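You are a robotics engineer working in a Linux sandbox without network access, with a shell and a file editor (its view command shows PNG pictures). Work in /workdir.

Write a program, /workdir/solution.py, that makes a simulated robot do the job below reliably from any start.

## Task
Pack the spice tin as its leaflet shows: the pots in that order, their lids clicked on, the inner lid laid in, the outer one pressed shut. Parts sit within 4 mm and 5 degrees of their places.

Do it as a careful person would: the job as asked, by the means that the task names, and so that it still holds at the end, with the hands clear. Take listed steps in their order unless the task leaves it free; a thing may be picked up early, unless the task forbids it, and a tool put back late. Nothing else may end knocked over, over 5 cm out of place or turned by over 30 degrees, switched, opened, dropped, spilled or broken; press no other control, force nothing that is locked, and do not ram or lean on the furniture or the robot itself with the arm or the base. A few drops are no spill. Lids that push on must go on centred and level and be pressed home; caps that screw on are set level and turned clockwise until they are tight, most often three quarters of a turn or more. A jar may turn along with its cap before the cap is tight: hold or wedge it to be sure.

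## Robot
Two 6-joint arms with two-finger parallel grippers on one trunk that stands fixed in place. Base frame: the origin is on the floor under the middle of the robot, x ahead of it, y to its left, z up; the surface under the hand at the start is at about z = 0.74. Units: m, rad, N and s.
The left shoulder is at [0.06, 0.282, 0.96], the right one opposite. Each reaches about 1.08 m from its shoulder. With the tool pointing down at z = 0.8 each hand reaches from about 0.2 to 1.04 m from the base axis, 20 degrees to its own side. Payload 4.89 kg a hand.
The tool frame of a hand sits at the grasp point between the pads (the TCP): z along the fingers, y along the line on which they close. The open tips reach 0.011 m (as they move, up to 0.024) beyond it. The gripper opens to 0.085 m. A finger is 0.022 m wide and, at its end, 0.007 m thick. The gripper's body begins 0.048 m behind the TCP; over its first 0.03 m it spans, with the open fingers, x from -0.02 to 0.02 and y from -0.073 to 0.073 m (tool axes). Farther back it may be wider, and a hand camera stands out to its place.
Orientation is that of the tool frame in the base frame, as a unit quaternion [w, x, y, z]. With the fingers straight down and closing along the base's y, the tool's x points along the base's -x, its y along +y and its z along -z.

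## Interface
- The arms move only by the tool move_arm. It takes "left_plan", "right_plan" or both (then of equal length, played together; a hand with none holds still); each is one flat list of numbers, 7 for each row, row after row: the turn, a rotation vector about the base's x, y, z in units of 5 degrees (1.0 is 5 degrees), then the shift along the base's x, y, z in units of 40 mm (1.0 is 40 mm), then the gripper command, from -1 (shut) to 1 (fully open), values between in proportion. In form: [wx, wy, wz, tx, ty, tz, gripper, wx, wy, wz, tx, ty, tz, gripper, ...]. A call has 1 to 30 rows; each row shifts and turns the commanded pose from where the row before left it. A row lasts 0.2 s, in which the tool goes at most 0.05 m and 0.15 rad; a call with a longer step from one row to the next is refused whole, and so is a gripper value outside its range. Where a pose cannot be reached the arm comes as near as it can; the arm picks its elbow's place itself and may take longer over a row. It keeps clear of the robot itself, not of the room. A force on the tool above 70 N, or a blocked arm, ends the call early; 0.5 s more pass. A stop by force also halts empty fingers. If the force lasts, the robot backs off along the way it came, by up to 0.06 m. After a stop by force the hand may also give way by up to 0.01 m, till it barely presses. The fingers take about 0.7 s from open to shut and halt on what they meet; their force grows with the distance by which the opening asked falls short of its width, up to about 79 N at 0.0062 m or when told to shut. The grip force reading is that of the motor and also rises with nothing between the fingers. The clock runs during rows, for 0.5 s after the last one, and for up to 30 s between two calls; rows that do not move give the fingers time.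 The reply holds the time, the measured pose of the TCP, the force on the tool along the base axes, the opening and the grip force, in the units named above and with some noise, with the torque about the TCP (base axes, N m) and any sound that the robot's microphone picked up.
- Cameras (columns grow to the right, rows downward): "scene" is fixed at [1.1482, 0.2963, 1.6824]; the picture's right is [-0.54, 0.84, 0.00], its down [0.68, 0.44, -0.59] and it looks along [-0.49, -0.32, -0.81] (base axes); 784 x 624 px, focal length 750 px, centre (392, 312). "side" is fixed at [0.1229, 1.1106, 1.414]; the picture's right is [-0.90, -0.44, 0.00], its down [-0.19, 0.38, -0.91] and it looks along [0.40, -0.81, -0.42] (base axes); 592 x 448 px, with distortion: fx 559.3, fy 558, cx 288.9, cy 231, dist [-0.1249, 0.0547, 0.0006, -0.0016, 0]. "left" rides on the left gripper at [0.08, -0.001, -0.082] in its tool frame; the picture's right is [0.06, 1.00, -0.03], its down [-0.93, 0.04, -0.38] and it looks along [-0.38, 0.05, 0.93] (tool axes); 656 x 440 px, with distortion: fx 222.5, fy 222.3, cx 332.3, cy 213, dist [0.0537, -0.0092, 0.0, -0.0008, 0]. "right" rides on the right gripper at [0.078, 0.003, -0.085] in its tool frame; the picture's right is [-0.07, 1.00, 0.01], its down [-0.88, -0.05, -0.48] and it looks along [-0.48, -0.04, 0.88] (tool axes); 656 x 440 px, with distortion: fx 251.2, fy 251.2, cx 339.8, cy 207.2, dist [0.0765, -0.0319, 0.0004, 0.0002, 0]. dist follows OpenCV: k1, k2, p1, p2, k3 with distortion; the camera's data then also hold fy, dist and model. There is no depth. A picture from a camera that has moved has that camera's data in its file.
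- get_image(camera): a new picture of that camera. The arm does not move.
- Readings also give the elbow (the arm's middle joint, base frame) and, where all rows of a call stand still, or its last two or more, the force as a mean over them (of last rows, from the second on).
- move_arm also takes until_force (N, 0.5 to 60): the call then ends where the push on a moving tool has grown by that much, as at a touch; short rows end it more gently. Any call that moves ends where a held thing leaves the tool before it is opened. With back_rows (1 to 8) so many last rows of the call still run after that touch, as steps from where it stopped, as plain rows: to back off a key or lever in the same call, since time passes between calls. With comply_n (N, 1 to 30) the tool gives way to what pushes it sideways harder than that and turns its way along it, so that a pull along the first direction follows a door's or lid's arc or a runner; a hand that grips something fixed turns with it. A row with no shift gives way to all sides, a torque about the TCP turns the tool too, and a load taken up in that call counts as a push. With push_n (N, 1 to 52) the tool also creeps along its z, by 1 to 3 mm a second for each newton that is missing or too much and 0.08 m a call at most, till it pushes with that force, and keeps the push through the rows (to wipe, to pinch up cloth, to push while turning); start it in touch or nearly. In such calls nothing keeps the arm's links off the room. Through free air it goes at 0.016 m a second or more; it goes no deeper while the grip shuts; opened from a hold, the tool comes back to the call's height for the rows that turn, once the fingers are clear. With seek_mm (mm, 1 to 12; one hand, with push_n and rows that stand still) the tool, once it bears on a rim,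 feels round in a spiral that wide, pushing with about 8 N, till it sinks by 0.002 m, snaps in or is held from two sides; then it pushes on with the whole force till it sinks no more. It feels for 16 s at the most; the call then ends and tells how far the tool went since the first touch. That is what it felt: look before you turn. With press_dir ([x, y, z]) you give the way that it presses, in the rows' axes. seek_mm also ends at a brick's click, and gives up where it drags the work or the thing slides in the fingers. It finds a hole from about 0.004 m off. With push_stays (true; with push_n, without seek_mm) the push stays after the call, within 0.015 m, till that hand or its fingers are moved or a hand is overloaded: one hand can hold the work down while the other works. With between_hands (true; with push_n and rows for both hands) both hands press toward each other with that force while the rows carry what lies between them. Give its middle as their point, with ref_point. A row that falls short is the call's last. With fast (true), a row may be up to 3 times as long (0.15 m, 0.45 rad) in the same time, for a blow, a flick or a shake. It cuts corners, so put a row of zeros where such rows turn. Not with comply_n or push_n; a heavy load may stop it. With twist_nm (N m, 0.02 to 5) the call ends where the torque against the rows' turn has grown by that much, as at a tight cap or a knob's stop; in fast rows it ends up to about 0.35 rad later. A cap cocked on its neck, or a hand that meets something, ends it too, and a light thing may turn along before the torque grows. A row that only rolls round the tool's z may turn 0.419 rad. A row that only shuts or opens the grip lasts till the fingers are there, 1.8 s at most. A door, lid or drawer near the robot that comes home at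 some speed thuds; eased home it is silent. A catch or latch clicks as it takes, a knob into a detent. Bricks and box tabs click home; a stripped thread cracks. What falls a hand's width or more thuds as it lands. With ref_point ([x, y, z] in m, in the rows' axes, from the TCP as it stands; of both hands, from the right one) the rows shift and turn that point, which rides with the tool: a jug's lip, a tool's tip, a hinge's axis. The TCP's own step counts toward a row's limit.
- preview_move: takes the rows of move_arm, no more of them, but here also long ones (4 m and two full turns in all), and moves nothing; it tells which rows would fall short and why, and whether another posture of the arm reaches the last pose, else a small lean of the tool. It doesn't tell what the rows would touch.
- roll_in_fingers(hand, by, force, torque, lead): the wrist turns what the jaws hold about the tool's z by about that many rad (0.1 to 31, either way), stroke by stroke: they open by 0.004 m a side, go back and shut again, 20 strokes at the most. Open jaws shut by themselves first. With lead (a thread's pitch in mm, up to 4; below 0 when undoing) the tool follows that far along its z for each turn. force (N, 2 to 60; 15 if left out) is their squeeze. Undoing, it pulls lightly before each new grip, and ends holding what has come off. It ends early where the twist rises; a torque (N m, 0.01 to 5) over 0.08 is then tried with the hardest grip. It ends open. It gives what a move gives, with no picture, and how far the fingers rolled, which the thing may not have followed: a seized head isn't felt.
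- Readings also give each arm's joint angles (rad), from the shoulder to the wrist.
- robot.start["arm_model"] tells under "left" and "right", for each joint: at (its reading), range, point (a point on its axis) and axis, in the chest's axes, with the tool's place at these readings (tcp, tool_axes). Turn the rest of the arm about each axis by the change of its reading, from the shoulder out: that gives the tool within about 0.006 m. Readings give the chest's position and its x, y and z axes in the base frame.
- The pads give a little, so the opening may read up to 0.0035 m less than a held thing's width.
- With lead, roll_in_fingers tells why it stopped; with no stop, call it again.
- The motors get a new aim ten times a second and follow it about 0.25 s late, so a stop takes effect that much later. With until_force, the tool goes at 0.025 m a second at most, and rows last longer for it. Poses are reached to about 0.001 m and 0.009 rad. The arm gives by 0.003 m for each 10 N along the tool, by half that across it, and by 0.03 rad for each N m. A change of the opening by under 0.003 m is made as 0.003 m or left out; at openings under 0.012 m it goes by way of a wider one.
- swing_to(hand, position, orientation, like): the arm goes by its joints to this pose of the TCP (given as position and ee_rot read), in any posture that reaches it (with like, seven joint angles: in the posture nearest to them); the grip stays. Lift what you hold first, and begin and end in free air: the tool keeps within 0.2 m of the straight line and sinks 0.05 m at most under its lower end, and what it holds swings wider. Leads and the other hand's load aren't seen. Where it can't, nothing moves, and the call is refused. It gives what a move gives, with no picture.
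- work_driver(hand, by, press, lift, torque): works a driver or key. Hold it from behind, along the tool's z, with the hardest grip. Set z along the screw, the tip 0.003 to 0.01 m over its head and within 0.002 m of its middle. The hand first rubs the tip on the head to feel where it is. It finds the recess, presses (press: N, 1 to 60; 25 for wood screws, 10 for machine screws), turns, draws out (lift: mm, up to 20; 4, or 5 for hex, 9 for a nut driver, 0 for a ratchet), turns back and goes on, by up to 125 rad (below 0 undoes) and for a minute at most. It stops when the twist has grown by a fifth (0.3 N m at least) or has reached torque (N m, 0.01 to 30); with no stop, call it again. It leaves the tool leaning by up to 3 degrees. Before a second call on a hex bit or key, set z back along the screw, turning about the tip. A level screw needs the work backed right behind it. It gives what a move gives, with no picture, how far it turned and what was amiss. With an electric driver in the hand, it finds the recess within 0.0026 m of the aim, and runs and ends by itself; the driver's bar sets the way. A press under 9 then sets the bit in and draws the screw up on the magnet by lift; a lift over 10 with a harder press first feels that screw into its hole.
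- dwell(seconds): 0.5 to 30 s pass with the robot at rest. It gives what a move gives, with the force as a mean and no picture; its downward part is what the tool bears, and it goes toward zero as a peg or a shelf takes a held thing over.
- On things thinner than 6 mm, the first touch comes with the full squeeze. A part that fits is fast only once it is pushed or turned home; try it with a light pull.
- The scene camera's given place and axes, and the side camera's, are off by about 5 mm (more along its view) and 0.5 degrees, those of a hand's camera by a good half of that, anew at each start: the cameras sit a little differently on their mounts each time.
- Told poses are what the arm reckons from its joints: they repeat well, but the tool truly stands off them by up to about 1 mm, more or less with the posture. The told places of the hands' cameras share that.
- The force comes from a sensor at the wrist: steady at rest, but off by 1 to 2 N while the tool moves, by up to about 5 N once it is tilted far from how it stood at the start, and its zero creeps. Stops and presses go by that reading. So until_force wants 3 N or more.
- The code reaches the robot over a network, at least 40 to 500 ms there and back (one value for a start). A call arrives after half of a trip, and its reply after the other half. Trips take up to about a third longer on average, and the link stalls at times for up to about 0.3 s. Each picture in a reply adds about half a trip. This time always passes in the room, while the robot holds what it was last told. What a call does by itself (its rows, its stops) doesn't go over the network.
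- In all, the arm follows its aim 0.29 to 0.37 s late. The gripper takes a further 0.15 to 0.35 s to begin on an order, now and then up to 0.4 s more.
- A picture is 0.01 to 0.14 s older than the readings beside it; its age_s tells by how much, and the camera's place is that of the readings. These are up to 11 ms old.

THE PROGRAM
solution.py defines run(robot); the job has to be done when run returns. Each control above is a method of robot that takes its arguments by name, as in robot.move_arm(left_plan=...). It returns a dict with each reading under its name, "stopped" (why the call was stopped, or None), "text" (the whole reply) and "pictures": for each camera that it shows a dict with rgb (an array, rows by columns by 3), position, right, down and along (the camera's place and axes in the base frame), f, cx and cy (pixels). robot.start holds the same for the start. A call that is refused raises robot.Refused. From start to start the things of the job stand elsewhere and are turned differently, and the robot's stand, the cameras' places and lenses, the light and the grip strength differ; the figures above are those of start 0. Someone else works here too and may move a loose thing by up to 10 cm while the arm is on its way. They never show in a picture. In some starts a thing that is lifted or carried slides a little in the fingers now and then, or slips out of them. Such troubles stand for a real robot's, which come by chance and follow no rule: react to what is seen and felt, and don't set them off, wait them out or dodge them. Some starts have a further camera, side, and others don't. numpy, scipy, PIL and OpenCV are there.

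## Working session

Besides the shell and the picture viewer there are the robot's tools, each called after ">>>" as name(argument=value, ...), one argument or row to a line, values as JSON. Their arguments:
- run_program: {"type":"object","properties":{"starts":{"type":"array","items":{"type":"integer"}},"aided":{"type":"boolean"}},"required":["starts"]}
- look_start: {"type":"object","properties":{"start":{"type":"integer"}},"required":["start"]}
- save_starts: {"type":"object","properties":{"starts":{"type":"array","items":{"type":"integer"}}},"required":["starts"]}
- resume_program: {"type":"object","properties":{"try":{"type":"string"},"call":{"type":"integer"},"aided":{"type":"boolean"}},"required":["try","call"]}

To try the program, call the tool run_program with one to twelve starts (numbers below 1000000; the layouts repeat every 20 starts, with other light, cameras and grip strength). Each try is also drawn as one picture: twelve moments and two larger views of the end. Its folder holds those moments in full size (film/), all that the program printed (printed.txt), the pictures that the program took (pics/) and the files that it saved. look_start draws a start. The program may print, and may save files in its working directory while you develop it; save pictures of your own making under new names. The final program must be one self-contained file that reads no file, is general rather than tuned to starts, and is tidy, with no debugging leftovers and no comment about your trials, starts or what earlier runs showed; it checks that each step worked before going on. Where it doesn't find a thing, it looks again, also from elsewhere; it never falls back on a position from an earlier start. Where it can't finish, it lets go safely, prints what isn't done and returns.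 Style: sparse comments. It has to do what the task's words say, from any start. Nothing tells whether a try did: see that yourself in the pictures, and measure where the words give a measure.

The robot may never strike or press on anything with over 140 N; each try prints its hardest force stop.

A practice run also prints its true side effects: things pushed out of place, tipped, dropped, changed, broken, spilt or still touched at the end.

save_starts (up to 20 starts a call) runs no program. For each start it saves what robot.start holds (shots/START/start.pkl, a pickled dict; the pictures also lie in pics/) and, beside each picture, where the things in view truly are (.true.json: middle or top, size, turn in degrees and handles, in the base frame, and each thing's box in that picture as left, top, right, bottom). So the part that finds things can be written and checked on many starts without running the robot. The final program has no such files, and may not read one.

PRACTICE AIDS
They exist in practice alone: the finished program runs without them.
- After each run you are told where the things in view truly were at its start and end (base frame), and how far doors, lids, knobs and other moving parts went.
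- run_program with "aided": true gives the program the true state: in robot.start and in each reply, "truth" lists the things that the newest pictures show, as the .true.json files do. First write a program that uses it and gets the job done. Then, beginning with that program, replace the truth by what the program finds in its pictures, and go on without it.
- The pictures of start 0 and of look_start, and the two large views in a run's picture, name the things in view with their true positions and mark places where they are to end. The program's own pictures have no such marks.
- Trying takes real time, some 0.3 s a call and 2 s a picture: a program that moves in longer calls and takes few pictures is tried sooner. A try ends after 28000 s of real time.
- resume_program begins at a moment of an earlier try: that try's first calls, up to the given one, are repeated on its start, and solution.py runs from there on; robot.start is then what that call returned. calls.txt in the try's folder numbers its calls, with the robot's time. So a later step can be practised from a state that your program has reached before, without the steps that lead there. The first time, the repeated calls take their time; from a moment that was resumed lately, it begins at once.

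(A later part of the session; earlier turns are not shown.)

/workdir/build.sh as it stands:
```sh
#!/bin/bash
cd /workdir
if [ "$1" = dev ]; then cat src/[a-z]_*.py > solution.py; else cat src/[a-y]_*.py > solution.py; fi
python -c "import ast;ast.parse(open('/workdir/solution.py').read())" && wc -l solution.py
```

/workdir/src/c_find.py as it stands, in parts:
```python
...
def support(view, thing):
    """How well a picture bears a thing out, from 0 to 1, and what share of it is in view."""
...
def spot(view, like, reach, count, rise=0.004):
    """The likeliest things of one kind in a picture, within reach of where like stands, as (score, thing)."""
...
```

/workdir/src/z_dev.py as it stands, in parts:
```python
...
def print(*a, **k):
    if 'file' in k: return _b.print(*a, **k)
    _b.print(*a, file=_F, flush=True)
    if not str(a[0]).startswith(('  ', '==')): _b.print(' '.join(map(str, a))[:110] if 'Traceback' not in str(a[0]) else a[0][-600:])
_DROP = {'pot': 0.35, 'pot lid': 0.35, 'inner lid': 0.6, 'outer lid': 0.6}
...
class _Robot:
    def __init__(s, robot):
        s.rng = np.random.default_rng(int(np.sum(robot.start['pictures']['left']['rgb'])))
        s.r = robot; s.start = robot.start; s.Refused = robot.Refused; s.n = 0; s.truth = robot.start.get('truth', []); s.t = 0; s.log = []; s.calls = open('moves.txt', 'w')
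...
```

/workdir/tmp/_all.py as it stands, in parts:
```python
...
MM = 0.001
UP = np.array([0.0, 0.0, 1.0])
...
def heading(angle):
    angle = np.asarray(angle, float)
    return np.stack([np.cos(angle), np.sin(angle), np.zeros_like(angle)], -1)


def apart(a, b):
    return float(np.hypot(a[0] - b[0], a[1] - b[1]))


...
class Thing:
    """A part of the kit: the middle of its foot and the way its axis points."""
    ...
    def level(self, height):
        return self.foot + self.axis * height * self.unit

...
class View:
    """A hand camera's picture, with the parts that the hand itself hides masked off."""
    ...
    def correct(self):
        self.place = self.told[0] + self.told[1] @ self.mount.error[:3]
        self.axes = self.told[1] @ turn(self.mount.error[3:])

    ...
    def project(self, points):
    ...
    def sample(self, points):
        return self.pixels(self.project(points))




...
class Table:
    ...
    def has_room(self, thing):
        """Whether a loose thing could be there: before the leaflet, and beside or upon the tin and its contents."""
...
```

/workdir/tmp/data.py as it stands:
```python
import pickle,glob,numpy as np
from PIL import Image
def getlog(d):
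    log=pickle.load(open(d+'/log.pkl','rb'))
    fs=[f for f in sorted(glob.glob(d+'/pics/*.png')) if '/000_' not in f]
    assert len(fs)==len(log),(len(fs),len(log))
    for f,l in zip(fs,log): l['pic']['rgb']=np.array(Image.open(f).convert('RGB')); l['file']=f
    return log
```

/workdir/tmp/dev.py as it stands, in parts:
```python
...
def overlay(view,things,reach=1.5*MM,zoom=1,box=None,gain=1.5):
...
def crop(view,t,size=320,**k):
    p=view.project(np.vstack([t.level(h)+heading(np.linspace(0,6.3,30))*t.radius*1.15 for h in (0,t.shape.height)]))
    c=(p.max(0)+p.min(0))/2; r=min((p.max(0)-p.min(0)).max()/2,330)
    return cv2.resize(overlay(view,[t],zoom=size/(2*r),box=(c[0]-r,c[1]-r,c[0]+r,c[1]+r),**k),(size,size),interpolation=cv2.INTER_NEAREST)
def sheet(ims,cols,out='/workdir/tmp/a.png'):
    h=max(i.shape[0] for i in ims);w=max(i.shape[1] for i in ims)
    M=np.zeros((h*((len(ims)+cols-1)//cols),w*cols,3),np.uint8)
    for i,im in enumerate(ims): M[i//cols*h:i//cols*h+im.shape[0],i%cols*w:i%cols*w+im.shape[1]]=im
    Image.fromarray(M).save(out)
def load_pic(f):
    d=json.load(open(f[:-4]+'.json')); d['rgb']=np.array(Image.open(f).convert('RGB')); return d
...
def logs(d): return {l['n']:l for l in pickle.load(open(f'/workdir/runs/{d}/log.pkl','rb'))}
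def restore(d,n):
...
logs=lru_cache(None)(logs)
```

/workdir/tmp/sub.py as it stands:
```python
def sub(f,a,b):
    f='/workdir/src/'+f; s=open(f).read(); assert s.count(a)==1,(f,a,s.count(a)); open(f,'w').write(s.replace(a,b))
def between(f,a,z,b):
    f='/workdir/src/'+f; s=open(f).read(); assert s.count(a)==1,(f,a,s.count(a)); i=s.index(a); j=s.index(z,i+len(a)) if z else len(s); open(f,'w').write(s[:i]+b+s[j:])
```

View /workdir/tmp/a.png

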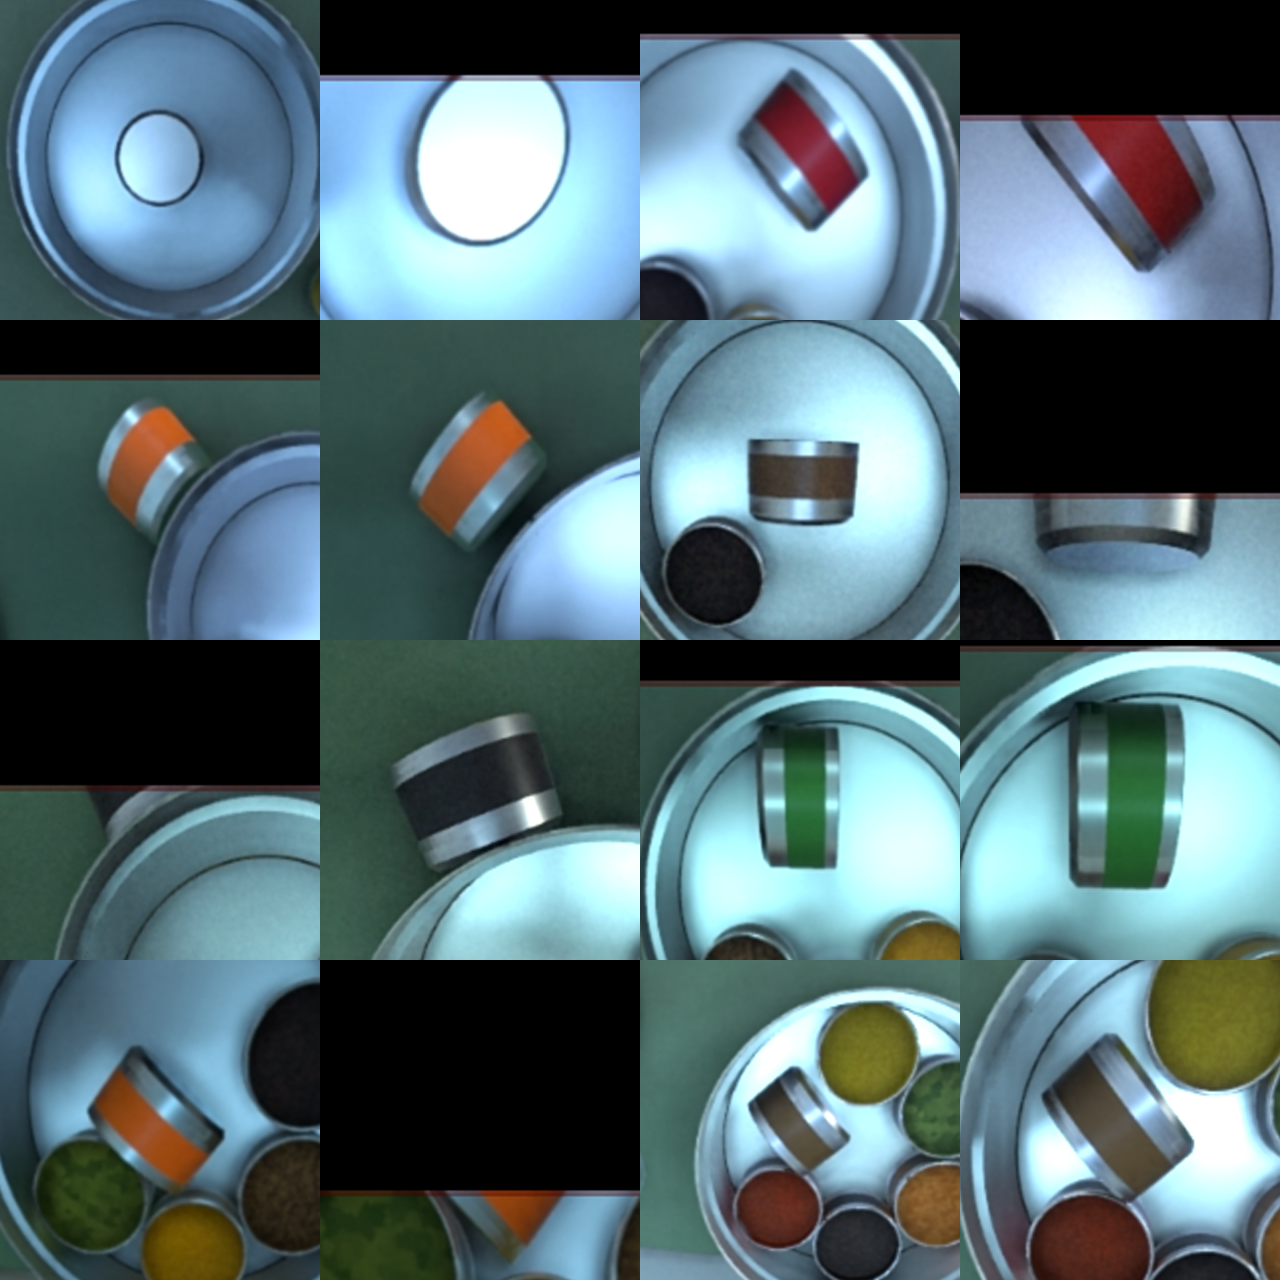

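```bash
cd /workdir && cat > tmp/e1.py <<'E'
exec(open('/workdir/tmp/sub.py').read())
sub('z_dev.py','''        s.rng = np''','''        if [round(x['centre'][0] * 1000) % 2 for x in robot.start['truth'] if 'spice tin' in x['name']][0]: _DROP.update({'pot': 0, 'pot lid': 0.6, 'inner lid': 0, 'outer lid': 0})
        else: _DROP.update({'pot': 0, 'pot lid': 0, 'inner lid': 0.65, 'outer lid': 0.8})
        s.rng = np''')
sub('z_dev.py','''    if not str(a[0]).startswith(('  ', '==')): _b''','''    if not str(a[0]).startswith(('  ', '==', 'DROP')) and 'slipped' not in str(a[0]) and 'not found' not in str(a[0]): _b''')
E
python tmp/e1.py && ./build.sh dev
```

```text
1475 solution.py
```

>>> run_program(
  starts=[0,1,2,5,3,7,8],
  aided=true,
)

```text
start 0: the program ran to its end; ended at 1265 s after 614 calls; force stops 0; side effects: none; picture: runs/017_start0/film.png
truly, at the start (base frame, m): round steel spice tin middle [0.737, 0.034, 0.783], turned 80.0 degrees; orange lentil pot middle [0.58, 0.061, 0.766], turned 93.0 degrees; red chilli pot middle [0.589, -0.101, 0.766], turned 93.0 degrees; brown cumin pot middle [0.729, -0.122, 0.766], turned 93.0 degrees; green cardamom pot middle [0.546, -0.046, 0.766], turned -140.0 degrees; black mustard pot middle [0.562, 0.144, 0.766], turned 76.0 degrees; yellow turmeric pot middle [0.809, 0.166, 0.766], turned -51.0 degrees; white salt pot middle [0.723, 0.195, 0.766], turned 137.0 degrees; clear inner lid middle [0.725, 0.325, 0.757], turned -1.0 degrees; clear pot lid middle [0.806, -0.118, 0.759], turned 1.0 degrees; clear pot lid middle [0.555, 0.238, 0.759], turned 150.0 degrees; clear pot lid middle [0.607, -0.187, 0.759], turned 18.0 degrees; clear pot lid middle [0.553, 0.301, 0.759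], turned -48.0 degrees; clear pot lid middle [0.578, -0.273, 0.759], turned 1.0 degrees; clear pot lid middle [0.544, 0.363, 0.759], turned -101.0 degrees; clear pot lid middle [0.611, -0.355, 0.759], turned -169.0 degrees
truly, at the end (base frame, m): round steel spice tin middle [0.737, 0.034, 0.783], turned 80.0 degrees; orange lentil pot middle [0.764, 0.082, 0.77], turned -165.0 degrees; red chilli pot middle [0.791, 0.035, 0.77], turned 107.0 degrees; brown cumin pot middle [0.766, -0.011, 0.77], turned 3.0 degrees; green cardamom pot middle [0.713, -0.014, 0.77], turned 135.0 degrees; black mustard pot middle [0.684, 0.039, 0.77], turned -81.0 degrees; yellow turmeric pot middle [0.712, 0.083, 0.77], turned 51.0 degrees; white salt pot middle [0.739, 0.036, 0.77], turned 137.0 degrees; clear inner lid middle [0.725, 0.325, 0.757], turned -1.0 degrees; clear pot lid middle [0.766, -0.011, 0.791], turned -44.0 degrees; clear pot lid middle [0.555, 0.238, 0.759], turned 150.0 degrees; clear pot lid middle [0.713, -0.014, 0.792], turned -22.0 degrees; clear pot lid middle [0.553, 0.301, 0.759], turned -48.0 degrees; clear pot lid middle [0.578, -0.273, 0.759], turned 1.0 degrees; clear pot lid middle [0.544, 0.363, 0.759], turned -101.0 degrees; clear pot lid middle [0.611, -0.355, 0.759], turned -169.0 degrees
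clicking the lid onto pot 2: the pot lid could not be taken
clicking the lid onto pot 2: the pot lid could not be taken
clicking the lid onto pot 2: the pot lid could not be taken
clicking the lid onto pot 2: the pot lid could not be taken
Not done: clicking the lid onto pot 2; clicking the lid onto pot 3; clicking the lid onto pot 4; clicking the 
cpu 53 calls 614 time 1264.5

start 1: the program ran to its end; ended at 1070 s after 563 calls; force stops 0; side effects: none; picture: runs/017_start1/film.png
truly, at the start (base frame, m): round steel spice tin middle [0.753, -0.006, 0.791], turned 92.0 degrees; red chilli pot middle [0.734, -0.16, 0.772], turned -177.0 degrees; yellow turmeric pot middle [0.579, 0.012, 0.772], turned -123.0 degrees; black mustard pot middle [0.591, 0.101, 0.772], turned -89.0 degrees; orange lentil pot middle [0.841, 0.152, 0.772], turned 153.0 degrees; brown cumin pot middle [0.713, 0.143, 0.772], turned 131.0 degrees; green cardamom pot middle [0.592, -0.166, 0.772], turned 155.0 degrees; white salt pot middle [0.576, -0.075, 0.772], turned -117.0 degrees; clear inner lid middle [0.735, 0.29, 0.762], turned -142.0 degrees; clear pot lid middle [0.844, -0.166, 0.764], turned -41.0 degrees; clear pot lid middle [0.601, 0.171, 0.764], turned 118.0 degrees; clear pot lid middle [0.592, -0.235, 0.764], turned -94.0 degrees; clear pot lid middle [0.579, 0.236, 0.764], turned 39.0 degrees; clear pot lid middle [0.615, -0.304, 0.764], turned 2.0 degrees; clear pot lid middle [0.561, 0.319, 0.764], turned -81.0 degrees; clear pot lid middle [0.62, -0.377, 0.764], turned 129.0 degrees
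truly, at the end (base frame, m): round steel spice tin middle [0.754, -0.005, 0.791], turned 92.0 degrees; red chilli pot middle [0.783, 0.045, 0.776], turned -164.0 degrees; yellow turmeric pot middle [0.811, -0.005, 0.776], turned -154.0 degrees; black mustard pot middle [0.783, -0.056, 0.776], turned -135.0 degrees; orange lentil pot middle [0.725, -0.055, 0.776], turned 47.0 degrees; brown cumin pot middle [0.694, -0.005, 0.776], turned -14.0 degrees; green cardamom pot middle [0.725, 0.045, 0.776], turned -100.0 degrees; white salt pot middle [0.755, -0.005, 0.776], turned -118.0 degrees; clear inner lid middle [0.754, -0.005, 0.819], turned -157.0 degrees; clear pot lid middle [0.783, -0.056, 0.799], turned -116.0 degrees; clear pot lid middle [0.811, -0.005, 0.799], turned 119.0 degrees; clear pot lid middle [0.694, -0.005, 0.799], turned 74.0 degrees; clear pot lid middle [0.783, 0.045, 0.799], turned 84.0 degrees; clear pot lid middle [0.725, -0.055, 0.799], turned -105.0 degrees; clear pot lid middle [0.725, 0.045, 0.799], turned 62.0 degrees; clear pot lid middle [0.755, -0.005, 0.799], turned 174.0 degrees
The tin is packed and shut.
cpu 35 calls 563 time 1070.4

start 2: the program ran to its end; ended at 1002 s after 560 calls; force stops 0; side effects: none; picture: runs/017_start2/film.png
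truly, at the start (base frame, m): round steel spice tin middle [0.697, -0.14, 0.791], turned 89.0 degrees; yellow turmeric pot middle [0.524, -0.07, 0.773], turned 133.0 degrees; green cardamom pot middle [0.466, 0.027, 0.769], turned -102.0 degrees; black mustard pot middle [0.501, -0.239, 0.773], turned 86.0 degrees; red chilli pot middle [0.652, 0.024, 0.773], turned -142.0 degrees; brown cumin pot middle [0.741, 0.03, 0.773], turned 51.0 degrees; orange lentil pot middle [0.629, -0.281, 0.773], turned 9.0 degrees; white salt pot middle [0.447, -0.147, 0.763], turned 177.0 degrees; clear inner lid middle [0.695, 0.18, 0.764], turned 1.0 degrees; clear pot lid middle [0.737, -0.272, 0.766], turned 98.0 degrees; clear pot lid middle [0.542, 0.123, 0.766], turned -147.0 degrees; clear pot lid middle [0.523, -0.304, 0.766], turned 102.0 degrees; clear pot lid middle [0.547, 0.189, 0.766], turned -59.0 degrees; clear pot lid middle [0.506, -0.387, 0.766], turned -144.0 degrees; clear pot lid middle [0.525, 0.29, 0.766], turned 53.0 degrees; clear pot lid middle [0.49, -0.462, 0.766], turned 115.0 degrees
truly, at the end (base frame, m): round steel spice tin middle [0.644, -0.119, 0.791], turned 89.0 degrees; yellow turmeric pot middle [0.671, -0.072, 0.777], turned -152.0 degrees; green cardamom pot middle [0.697, -0.119, 0.777], turned -75.0 degrees; black mustard pot middle [0.671, -0.167, 0.777], turned 25.0 degrees; red chilli pot middle [0.617, -0.166, 0.777], turned 52.0 degrees; brown cumin pot middle [0.588, -0.12, 0.777], turned -158.0 degrees; orange lentil pot middle [0.617, -0.072, 0.777], turned 130.0 degrees; white salt pot middle [0.644, -0.12, 0.777], turned 177.0 degrees; clear inner lid middle [0.644, -0.12, 0.817], turned -19.0 degrees; clear pot lid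 middle [0.671, -0.167, 0.798], turned 38.0 degrees; clear pot lid middle [0.671, -0.072, 0.798], turned -87.0 degrees; clear pot lid middle [0.697, -0.119, 0.798], turned 117.0 degrees; clear pot lid middle [0.617, -0.072, 0.798], turned 63.0 degrees; clear pot lid middle [0.588, -0.12, 0.798], turned 36.0 degrees; clear pot lid middle [0.644, -0.12, 0.798], turned 29.0 degrees; clear pot lid middle [0.617, -0.166, 0.798], turned -4.0 degrees
finding the kit: the mat was not where the camera saw it
The tin is packed and shut.
cpu 49 calls 560 time 1001.9

start 5: the program ran to its end; ended at 714 s after 389 calls; force stops 0; side effects: none; picture: runs/017_start5/film.png
truly, at the start (base frame, m): round steel spice tin middle [0.681, -0.03, 0.779], turned 102.0 degrees; brown cumin pot middle [0.649, 0.116, 0.759], turned 59.0 degrees; yellow turmeric pot middle [0.517, -0.071, 0.759], turned -122.0 degrees; orange lentil pot middle [0.653, -0.188, 0.759], turned 41.0 degrees; red chilli pot middle [0.732, 0.107, 0.759], turned -28.0 degrees; black mustard pot middle [0.5, -0.143, 0.759], turned 148.0 degrees; green cardamom pot middle [0.544, 0.094, 0.759], turned 70.0 degrees; white salt pot middle [0.54, 0.014, 0.759], turned -168.0 degrees; clear inner lid middle [0.702, 0.252, 0.748], turned 100.0 degrees; clear pot lid middle [0.728, -0.178, 0.751], turned -172.0 degrees; clear pot lid middle [0.525, 0.172, 0.751], turned -2.0 degrees; clear pot lid middle [0.517, -0.212, 0.751], turned 67.0 degrees; clear pot lid middle [0.531, 0.255, 0.751], turned -93.0 degrees; clear pot lid middle [0.489, -0.322, 0.751], turned -177.0 degrees; clear pot lid middle [0.553, 0.324, 0.751], turned 87.0 degrees; clear pot lid middle [0.488, -0.396, 0.751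], turned -72.0 degrees
truly, at the end (base frame, m): round steel spice tin middle [0.681, -0.03, 0.779], turned 102.0 degrees; brown cumin pot middle [0.71, 0.025, 0.763], turned 166.0 degrees; yellow turmeric pot middle [0.743, -0.03, 0.763], turned -164.0 degrees; orange lentil pot middle [0.712, -0.084, 0.763], turned -64.0 degrees; red chilli pot middle [0.652, -0.084, 0.763], turned -58.0 degrees; black mustard pot middle [0.621, -0.031, 0.763], turned -45.0 degrees; green cardamom pot middle [0.65, 0.023, 0.763], turned -125.0 degrees; white salt pot middle [0.682, -0.029, 0.763], turned -167.0 degrees; clear inner lid middle [0.702, 0.252, 0.748], turned 100.0 degrees; clear pot lid middle [0.712, -0.084, 0.787], turned 158.0 degrees; clear pot lid middle [0.71, 0.026, 0.789], turned 73.0 degrees; clear pot lid middle [0.743, -0.03, 0.787], turned 53.0 degrees; clear pot lid middle [0.531, 0.255, 0.751], turned -93.0 degrees; clear pot lid middle [0.489, -0.322, 0.751], turned -177.0 degrees; clear pot lid middle [0.553, 0.324, 0.751], turned 87.0 degrees; clear pot lid middle [0.488, -0.396, 0.751], turned -72.0 degrees
Not done: clicking the lid onto pot 3; clicking the lid onto pot 4; clicking the lid onto pot 5; clicking the 
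cpu 33 calls 389 time 714.1

start 3: the program ran to its end; ended at 883 s after 538 calls; force stops 0; side effects: none; picture: runs/017_start3/film.png
truly, at the start (base frame, m): round steel spice tin middle [0.724, -0.083, 0.785], turned 86.0 degrees; green cardamom pot middle [0.667, 0.043, 0.767], turned 46.0 degrees; brown cumin pot middle [0.591, -0.196, 0.767], turned -161.0 degrees; black mustard pot middle [0.693, -0.232, 0.767], turned 72.0 degrees; yellow turmeric pot middle [0.542, 0.025, 0.767], turned 151.0 degrees; red chilli pot middle [0.756, 0.073, 0.767], turned -14.0 degrees; orange lentil pot middle [0.532, -0.042, 0.767], turned -12.0 degrees; white salt pot middle [0.489, -0.155, 0.764], turned 95.0 degrees; clear inner lid middle [0.727, 0.197, 0.758], turned 147.0 degrees; clear pot lid middle [0.783, -0.241, 0.76], turned 166.0 degrees; clear pot lid middle [0.555, 0.12, 0.76], turned -68.0 degrees; clear pot lid middle [0.564, -0.286, 0.76], turned 122.0 degrees; clear pot lid middle [0.535, 0.201, 0.76], turned 106.0 degrees; clear pot lid middle [0.535, -0.37, 0.76], turned -114.0 degrees; clear pot lid middle [0.532, 0.273, 0.76], turned 104.0 degrees; clear pot lid middle [0.519, -0.466, 0.76], turned -10.0 degrees
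truly, at the end (base frame, m): round steel spice tin middle [0.724, -0.082, 0.785], turned 86.0 degrees; green cardamom pot middle [0.753, -0.033, 0.771], turned 15.0 degrees; brown cumin pot middle [0.781, -0.082, 0.771], turned -175.0 degrees; black mustard pot middle [0.752, -0.131, 0.771], turned -18.0 degrees; yellow turmeric pot middle [0.696, -0.13, 0.771], turned 1.0 degrees; red chilli pot middle [0.668, -0.082, 0.771], turned 134.0 degrees; orange lentil pot middle [0.696, -0.033, 0.771], turned 63.0 degrees; white salt pot middle [0.725, -0.083, 0.771], turned 94.0 degrees; clear inner lid middle [0.725, -0.081, 0.813], turned 96.0 degrees; clear pot lid middle [0.752, -0.131, 0.793], turned 106.0 degrees; clear pot lid middle [0.753, -0.033, 0.793], turned -7.0 degrees; clear pot lid middle [0.781, -0.082, 0.793], turned 137.0 degrees; clear pot lid middle [0.696, -0.033, 0.793], turned -136.0 degrees; clear pot lid middle [0.668, -0.082, 0.793], turned 81.0 degrees; clear pot lid middle [0.725, -0.083, 0.793], turned 89.0 degrees; clear pot lid middle [0.696, -0.13, 0.793], turned -100.0 degrees
Not done: laying the inner lid in; pressing the outer lid shut
cpu 34 calls 538 time 882.5

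start 7: the program ran to its end; ended at 1280 s after 951 calls; force stops 0; side effects: none; picture: runs/017_start7/film.png
truly, at the start (base frame, m): round steel spice tin middle [0.696, -0.123, 0.791], turned 69.0 degrees; brown cumin pot middle [0.512, -0.043, 0.772], turned 135.0 degrees; yellow turmeric pot middle [0.772, 0.023, 0.772], turned 61.0 degrees; green cardamom pot middle [0.665, 0.064, 0.772], turned 142.0 degrees; red chilli pot middle [0.549, 0.032, 0.772], turned 25.0 degrees; orange lentil pot middle [0.507, -0.124, 0.772], turned -104.0 degrees; black mustard pot middle [0.52, -0.198, 0.772], turned 50.0 degrees; white salt pot middle [0.628, -0.251, 0.772], turned -153.0 degrees; clear inner lid middle [0.741, 0.195, 0.762], turned 115.0 degrees; clear pot lid middle [0.727, -0.291, 0.764], turned -52.0 degrees; clear pot lid middle [0.542, 0.116, 0.764], turned -49.0 degrees; clear pot lid middle [0.475, -0.286, 0.764], turned -159.0 degrees; clear pot lid middle [0.573, 0.212, 0.764], turned -141.0 degrees; clear pot lid middle [0.501, -0.373, 0.764], turned 164.0 degrees; clear pot lid middle [0.591, 0.289, 0.764], turned 0.0 degrees; clear pot lid middle [0.456, -0.473, 0.764], turned 90.0 degrees
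truly, at the end (base frame, m): round steel spice tin middle [0.697, -0.123, 0.791], turned 69.0 degrees; brown cumin pot middle [0.726, -0.071, 0.776], turned 166.0 degrees; yellow turmeric pot middle [0.755, -0.124, 0.776], turned 31.0 degrees; green cardamom pot middle [0.726, -0.173, 0.776], turned 52.0 degrees; red chilli pot middle [0.667, -0.173, 0.776], turned -95.0 degrees; orange lentil pot middle [0.637, -0.123, 0.776], turned -119.0 degrees; black mustard pot middle [0.668, -0.071, 0.776], turned 111.0 degrees; white salt pot middle [0.697, -0.123, 0.776], turned -168.0 degrees; clear inner lid middle [0.696, -0.123, 0.82], turned 85.0 degrees; clear pot lid middle [0.726, -0.173, 0.799], turned -96.0 degrees; clear pot lid middle [0.755, -0.124, 0.799], turned -63.0 degrees; clear pot lid middle [0.637, -0.123, 0.799], turned 6.0 degrees; clear pot lid middle [0.726, -0.071, 0.799], turned -4.0 degrees; clear pot lid middle [0.667, -0.173, 0.799], turned 75.0 degrees; clear pot lid middle [0.668, -0.071, 0.799], turned 46.0 degrees; clear pot lid middle [0.697, -0.123, 0.799], turned 151.0 degrees
packing pot 6: the fingers missed the red pot
pressing the outer lid shut: the outer lid could not be taken
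pressing the outer lid shut: the outer lid could not be taken
pressing the outer lid shut: the outer lid could not be taken
pressing the outer lid shut: the outer lid could not be taken
pressing the outer lid shut: the outer lid could not be taken
Not done: pressing the outer lid shut
cpu 79 calls 951 time 1279.5

start 8: the program ran to its end; ended at 1273 s after 736 calls; force stops 0; side effects: none; picture: runs/017_start8/film.png
truly, at the start (base frame, m): round steel spice tin middle [0.848, -0.082, 0.779], turned 102.0 degrees; orange lentil pot middle [0.804, 0.067, 0.761], turned -159.0 degrees; black mustard pot middle [0.641, -0.079, 0.761], turned 120.0 degrees; red chilli pot middle [0.675, 0.078, 0.761], turned 1.0 degrees; brown cumin pot middle [0.894, 0.086, 0.761], turned 13.0 degrees; yellow turmeric pot middle [0.66, 0.003, 0.761], turned -160.0 degrees; green cardamom pot middle [0.642, -0.152, 0.761], turned -18.0 degrees; white salt pot middle [0.76, -0.243, 0.761], turned 168.0 degrees; clear inner lid middle [0.881, 0.26, 0.752], turned 9.0 degrees; clear pot lid middle [0.859, -0.245, 0.754], turned 58.0 degrees; clear pot lid middle [0.69, 0.157, 0.754], turned -65.0 degrees; clear pot lid middle [0.622, -0.265, 0.754], turned 72.0 degrees; clear pot lid middle [0.702, 0.223, 0.754], turned -93.0 degrees; clear pot lid middle [0.608, -0.342, 0.754], turned -117.0 degrees; clear pot lid middle [0.693, 0.305, 0.754], turned 72.0 degrees; clear pot lid middle [0.601, -0.429, 0.754], turned -5.0 degrees
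truly, at the end (base frame, m): round steel spice tin middle [0.848, -0.082, 0.779], turned 102.0 degrees; orange lentil pot middle [0.876, -0.034, 0.765], turned -173.0 degrees; black mustard pot middle [0.903, -0.082, 0.765], turned 74.0 degrees; red chilli pot middle [0.876, -0.131, 0.765], turned -85.0 degrees; brown cumin pot middle [0.82, -0.131, 0.765], turned -122.0 degrees; yellow turmeric pot middle [0.792, -0.082, 0.765], turned 47.0 degrees; green cardamom pot middle [0.82, -0.034, 0.765], turned 103.0 degrees; white salt pot middle [0.847, -0.083, 0.765], turned -179.0 degrees; clear inner lid middle [0.848, -0.083, 0.807], turned -26.0 degrees; clear pot lid middle [0.876, -0.131, 0.787], turned -2.0 degrees; clear pot lid middle [0.903, -0.082, 0.787], turned -79.0 degrees; clear pot lid middle [0.792, -0.082, 0.787], turned -123.0 degrees; clear pot lid middle [0.876, -0.034, 0.787], turned -80.0 degrees; clear pot lid middle [0.82, -0.131, 0.787], turned 154.0 degrees; clear pot lid middle [0.82, -0.034, 0.787], turned -109.0 degrees; clear pot lid middle [0.847, -0.083, 0.787], turned 40.0 degrees
packing pot 4: the fingers missed the green pot
Not done: pressing the outer lid shut
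cpu 56 calls 736 time 1272.9
```

```bash
cd /workdir && for s in 0 1 2 5 3 7 8; do echo "== $s"; grep -hE "after drop|DROP.*outer|not found" runs/017_start$s/dev.txt | uniq -c | sed 's/clear //g; s/  */ /g' | cut -c1-130; done; cat > tmp/t4.py <<'E'
exec(open('/workdir/tmp/dev.py').read())
import re
ims=[]
for s in (0,5,3,7,8):
    d=f'017_start{s}'; m=re.findall(r'DROP (\d+) (\w+)',open(f'runs/{d}/dev.txt').read())[-1]
    ks=[k for k in logs(d) if k>int(m[0])]
    P,h,v,T=restore(d,ks[0])
    c=v.project(P.tin.level(50)[None])[0]; r=110
    ims.append(cv2.resize(overlay(v,[],zoom=2,box=(c[0]-r,c[1]-r,c[0]+r,c[1]+r),gain=1.2),(260,260)))
    f=sorted(glob.glob(f'runs/{d}/pics/*scene.png'),key=lambda f:int(f.split('/')[-1].split('_')[0]))[-1]
    v=View(load_pic(f),h.mount,0.08); v.mount.error[:]=0; v.correct(); v.clear[:]=1
    c=v.project(P.tin.level(50)[None])[0]; r=110
    ims.append(cv2.resize(overlay(v,[],zoom=2,box=(c[0]-r,c[1]-r,c[0]+r,c[1]+r),gain=1.2),(260,260)))
sheet(ims[::2]+ims[1::2],5)
E
python tmp/t4.py
```

```text
== 0
 1 after drop [('pot lid', [0.794, -0.093, 0.759], 0), ('pot lid', [0.578, -0.273, 0.759], 0)]
 1 after drop [('pot lid', [0.695, -0.073, 0.759], 0)]
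 1 after drop []
== 1
 1 after drop [('pot lid', [0.573, 0.303, 0.764], 0)]
 1 after drop [('pot lid', [0.608, 0.254, 0.764], 0)]
 1 after drop []
 1 after drop [('pot lid', [0.618, -0.295, 0.764], 0)]
== 2
 1 after drop [('pot lid', [0.573, 0.109, 0.766], 0)]
 1 after drop [('pot lid', [0.606, 0.009, 0.766], 0)]
 1 after drop [('pot lid', [0.547, -0.35, 0.766], 0)]
 1 after drop [('pot lid', [0.626, -0.005, 0.766], 0)]
 1 after drop [('pot lid', [0.667, 0.077, 0.766], 0)]
== 5
 1 after drop [('pot lid', [0.672, 0.028, 0.794], 0)]
 1 after drop [('pot lid', [0.698, 0.031, 0.794], 0)]
 4 after drop []
== 3
 1 after drop [('inner lid', [0.763, -0.024, 0.829], 0)]
 1 after drop [('inner lid', [0.774, -0.05, 0.829], 0)]
 1 after drop [('inner lid', [0.777, -0.061, 0.829], 0)]
 3 after drop []
== 7
 1 DROP 455 outer lid at [ 760.9 -106.5]
 1 after drop []
== 8
 1 after drop [('inner lid', [0.877, 0.196, 0.752], 0)]
 1 DROP 486 outer lid at [906.4 -95.9]
 1 after drop []
 5 pressing the outer lid shut: the outer lid was not found
```

View /workdir/tmp/a.png

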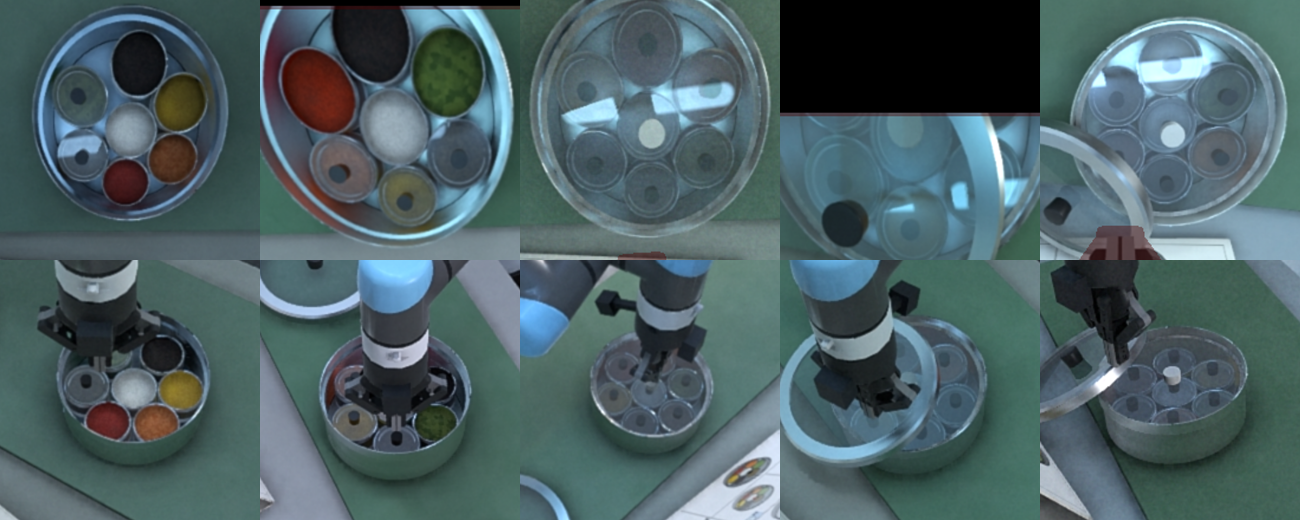

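```bash
cd /workdir && sed -n 1,16p src/c_find.py; grep -A7 "after drop \[\]" runs/017_start0/dev.txt | cut -c1-150| tail -6;  grep -A7 "after drop \[\]" runs/017_start7/dev.txt | cut -c1-150 | tail -6; cat > tmp/t5.py <<'E'
exec(open('/workdir/tmp/dev.py').read())
import re
ims=[]
for d,kind in (('017_start0','pot lid'),('017_start7','outer lid')):
    n=int(re.findall(r'measure (\d+) .*None None',open(f'runs/{d}/dev.txt').read())[-38])
    ks=[k for k in logs(d) if k<=n][-3:]
    for k in ks:
        P,h,v,T=restore(d,k)
        t=min([t for t in restore(d,ks[0])[0].loose if t.kind==kind],key=lambda t:apart(t.foot,P.tin.foot))
        print(k,(t.foot-P.tin.foot)*1e3,'tcp',(v.tcp-t.foot)*1e3,support(v,t),[(round(s,2),((x.foot-t.foot)*1e3).round(1).tolist(),P.has_room(x)) for s,x in spot(v,t,0.13,10)[:3]])
        ims.append(crop(v,t,400))
sheet(ims,3)
E
python tmp/t5.py
```

```text
# ---------------------------------------------------------------- finding

def support(view, thing):
    """How well a picture bears a thing out, from 0 to 1, and what share of it is in view."""
    scores, shares = [], []
    for circle in thing.shape.circles:
        points, normals, found, strength, share = trace(view, thing, circle, 2 * MM)
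        miss = np.sum((found - view.project(points)) * normals, 1)
        scores.append(np.sum(strength * np.exp(-(miss / 0.9) ** 2)) / max(len(points), 8))
        shares.append(share)
    return float(np.prod(scores) ** (1 / len(scores))), min(shares)


def follow(view, thing, reaches):
  SEARCH pot lid 284 293 pot lid [712.7 -14.7 783.5] err[-0.3 -0.7  1.2] tilt 0/0
  measure 300 pot lid left lean 0 yaw -105 None None
  measure 308 pot lid left lean 0 yaw -90 None None
  measure 316 pot lid left lean 0 yaw -105 None None
  measure 324 pot lid left lean 0 yaw -105 None None
  measure 332 pot lid left lean 0 yaw -105 None None
  SEARCH outer lid 455 457 outer lid [ 748.  -160.1  825.4] 
  measure 463 outer lid right lean 0 yaw -30 None None
  SEARCH outer lid 463 467 outer lid [ 747.2 -160.2  826.8] 
  measure 473 outer lid right lean 0 yaw -30 None None
  SEARCH outer lid 473 477 outer lid [ 747.2 -160.   827.1] 
  measure 483 outer lid right lean 0 yaw -30 None None
311 [-24.15 -47.52  34.76] tcp [-14.45 -57.35  93.02] (0.09762973448982691, np.float64(1.0)) [(0.64, [-1.2, -1.9, -2.8], True), (0.53, [50.0, 2.0, 1.3], False), (0.23, [50.2, 32.7, 2.4], True)]
313 [-24.15 -47.52  34.76] tcp [ 1.03  0.09 78.46] (0.1843075292737796, np.float64(0.8533333333333334)) [(0.52, [50.7, 4.0, 1.3], False), (0.25, [52.9, 62.7, -1.6], True), (0.2, [-0.1, 3.5, 1.3], True)]
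316 [-24.15 -47.52  34.76] tcp [ 46.69   1.99 198.41] (0.4436157036693437, np.float64(1.0)) [(0.47, [-0.2, 0.1, 0.9], True), (0.31, [49.5, 3.5, 3.6], False), (0.22, [-26.0, 31.5, 0.2], True)]
579 [ 50.54 -37.77  73.61] tcp [ 52.47 -29.56  87.71] (0.11408072896138378, np.float64(0.58)) [(np.float64(0.18), [0.4, -0.3, 0.7], True), (np.float64(0.11), [26.4, -21.1, 0.4], True), (np.float64(0.09), [14.6, 28.4, -2.3], True)]
581 [ 50.54 -37.77  73.61] tcp [-0.12  0.19 72.48] (0.1816783691529989, np.float64(0.78)) [(0.19, [-0.4, -0.1, -0.3], True), (np.float64(0.07), [-4.9, 71.1, 0.7], True), (np.float64(0.07), [-40.0, 55.1, 3.0], True)]
583 [ 50.54 -37.77  73.61] tcp [ 57.24   0.39 160.33] (0.08943911057527472, np.float64(0.7)) [(0.21, [0.1, -0.9, 4.6], True), (0.1, [14.0, 65.6, -3.1], True), (0.1, [16.5, 27.6, 2.0], True)]
```

View /workdir/tmp/a.png

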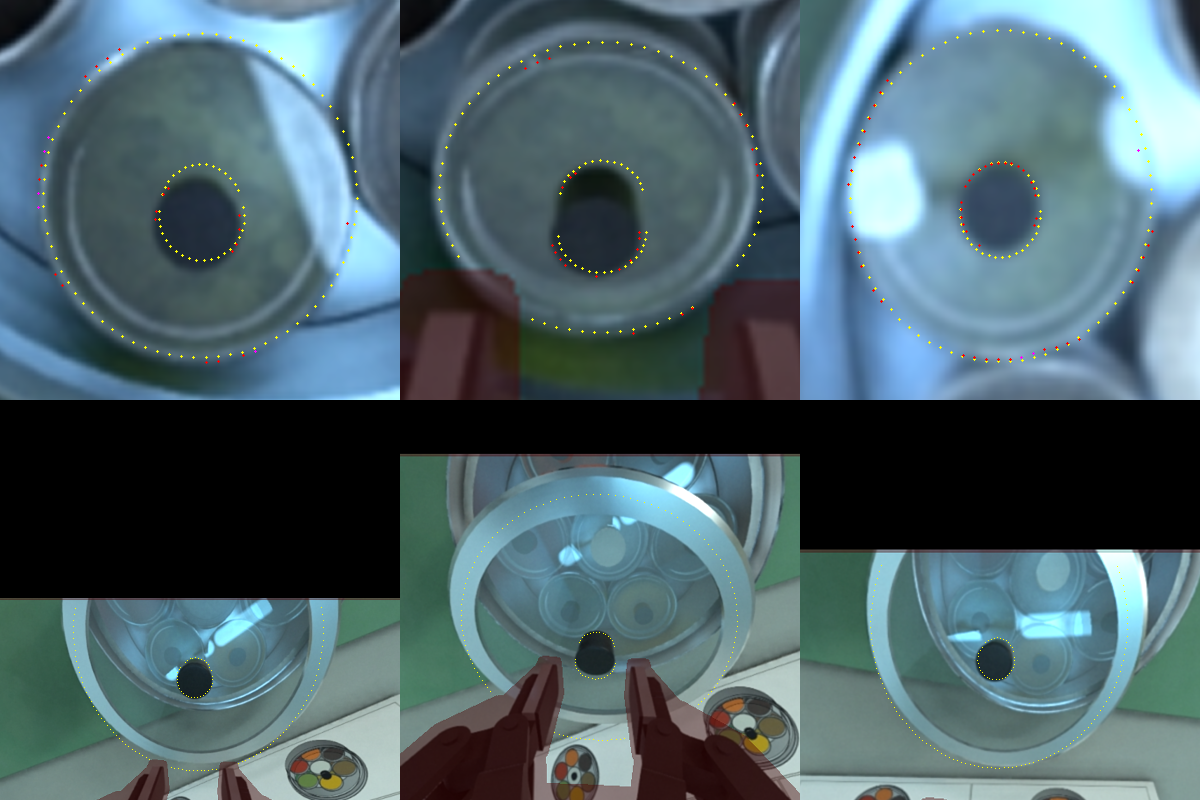

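```bash
cd /workdir && cat > src/c_stray.py <<'E'


# ---------------------------------------------------------------- finding what has fallen

# The parts as cylinders: the radius and the heights of its edges, those of a pot's label too. Knobs come first.
OUTLINES = {"pot": [(26.0, (1.0, 10.4, 27.2, 33.4))], "pot lid": [(6.4, (8.3, 19.6)), (25.2, (7.0,))],
            "inner lid": [(9.6, (3.2, 15.6)), (77.8, (3.1,)), (82.2, (3.1,))],
            "outer lid": [(11.1, (14.8, 30.8)), (73.7, (15.0,)), (86.7, (15.0,))]}


def unit_length(vectors):
    return vectors / (np.linalg.norm(vectors, axis=-1, keepdims=True) + 1e-9)


@lru_cache(maxsize=4)
def edge_field(view):
    """How clearly an edge runs through each pixel, and which way, as a vector at twice its angle."""
    down, right = np.gradient(np.log(view.rgb + 25), axis=(0, 1))
    squared = np.mean((down - 1j * right) ** 2, -1)
    field = squared / (np.abs(squared) + 0.04 * np.abs(squared) ** 0.5 + 1e-9)
    return cv2.GaussianBlur(np.dstack([field.real, field.imag, np.ones_like(field.real)]) * view.clear[..., None], (0, 0), 0.8)


def outline_match(view, like, middles, axes):
    """How well a picture's edges follow a thing's outline, for many poses of its first cylinder."""
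    cylinders, score = OUTLINES[like.kind], 1.0
    eye = view.place - middles
    above = np.sum(eye * axes, 1, keepdims=True)
    aside = np.linalg.norm(eye - above * axes, axis=1, keepdims=True)
    frames = np.stack([(eye - above * axes) / aside, np.cross(axes, eye) / aside, axes], 1)
    for radius, heights in cylinders:
        out, radius = heading(np.linspace(0, 2 * np.pi, 16 if radius < 50 else 40, endpoint=False)), radius * like.unit
        heights = (np.array(heights) - np.mean(cylinders[0][1])) * like.unit
        points = radius * out + heights[:, None, None] * UP
        pixels = view.project(middles[:, None] + points.reshape(-1, 3) @ frames).reshape(-1, *points.shape[:2], 2)
        runs = np.roll(pixels, 1, 2) - np.roll(pixels, -1, 2)
        facing = (above > heights) & (heights == heights[-1]) | (above < heights) & (heights == heights[0])
        parts = [(pixels, runs, facing[..., None] | (aside * out[:, 0] > radius)[:, None])]
        if len(heights) > 1:
            flanks = pixels[:, :, (4, 12)]
            runs = np.diff(flanks, axis=1)
            parts.append((flanks[:, 1:] - runs / 2, runs, np.minimum(np.linalg.norm(runs, axis=-1) / 4, 2)))
        pixels, runs, weights = [np.hstack([x.reshape(len(eye), -1, *x.shape[3:]) for x in part]) for part in zip(*parts)]
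        field = cv2.remap(edge_field(view), pixels.astype(np.float32), None, cv2.INTER_LINEAR)
        x, y = np.moveaxis(unit_length(runs), -1, 0)
        agreement = np.sum(weights * (field[..., 0] * (x * x - y * y) + field[..., 1] * 2 * x * y), 1)
        score = score * np.maximum(agreement / (np.sum(weights * (0.3 + 0.7 * field[..., 2]), 1) + 3), 0.02)
    return score ** (1 / len(cylinders))
E
cat > tmp/t6.py <<'E'
exec(open('/workdir/tmp/dev.py').read())
import re
# measure label heights on lying pots, fit azimuth from truth centre
ims=[]
for s in (1,3,5,6,8,2):
    d=f'016_start{s}'; m=re.findall(r'DROP (\d+) (\w+)',open(f'runs/{d}/dev.txt').read())[-1]
    ks=[k for k in logs(d) if k>int(m[0])][:24]
    t=[x for k in ks for x in logs(d)[k]['truth'] if x['name'].startswith(m[1])][-1]; c=np.array(t['centre'])
    vs=[]
    for k in ks:
        P,h,v,T=restore(d,k)
        if v.sample(c+0.035*heading(np.arange(8)))[1].all() and apart(v.place,c)<0.12: vs.append(v)
    like=Thing('pot',c,P.unit)
    az=np.radians(np.arange(0,360,2.)); A=heading(az); mid=np.mean(OUTLINES['pot'][0][1])
    sc=np.mean([outline_match(v,like,c+A*(mid-16.7)*P.unit,A) for v in vs],0); a0=az[np.argmax(sc)]
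    def f(x):
        OUTLINES['pot']=[(26+x[8],tuple(np.array((1.0,10.4,27.2,33.4))+[*x[5:8],0]))]
        A=heading(a0+x[3]*0.03)[None]+UP*x[4]*0.00; 
        return -np.mean([outline_match(v,like,c+x[:3]*MM*[1,1,0]+A*(np.mean(OUTLINES['pot'][0][1])-16.7)*P.unit,A) for v in vs])
    r=minimize(f,np.zeros(9),method='Nelder-Mead',options=dict(initial_simplex=np.eye(10,9),maxfev=600))
    print(s,m,len(vs),'best %.2f flipped %.2f'%(sc.max(),sc[(np.argmax(sc)+90)%180]),'%.2f'%-r.fun,r.x,np.degrees(a0))
    OUTLINES['pot']=[(26.0,(1.0,10.4,27.2,33.4))]
t0=time.time(); outline_match(vs[0],like,c+np.random.randn(20000,3)*0.03,unit_length(np.random.randn(20000,3))); print(time.time()-t0)
E
python tmp/t6.py
```

```text
1 ('136', 'red') 2 best 0.48 flipped 0.22 0.62 [-1.07  0.02  1.29  0.99  0.62 -1.02  1.01  0.47 -1.25] 128.0
3 ('77', 'brown') 3 best 0.46 flipped 0.22 0.57 [ 0.39  1.1  -0.23  0.41  0.34 -0.82  0.51  0.15 -0.82] 176.0
5 ('210', 'black') 4 best 0.41 flipped 0.14 0.51 [-0.07 -0.43  0.16 -0.3   0.19  1.08  0.71  0.46 -0.43] 204.0
6 ('184', 'green') 3 best 0.47 flipped 0.21 0.53 [ 0.19 -0.18  0.58  0.25 -0.57  1.14  0.65  0.21 -0.56] 86.0
8 ('204', 'brown') 6 best 0.41 flipped 0.22 0.47 [ 0.08  0.03  0.81 -0.43  0.43  1.44  0.99  0.32 -0.74] 308.0
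2 ('139', 'orange') 3 best 0.46 flipped 0.21 0.51 [-0.5  -0.22 -0.08 -0.03  0.12  0.94  0.91  0.44 -0.73] 224.0
0.20774292945861816
```

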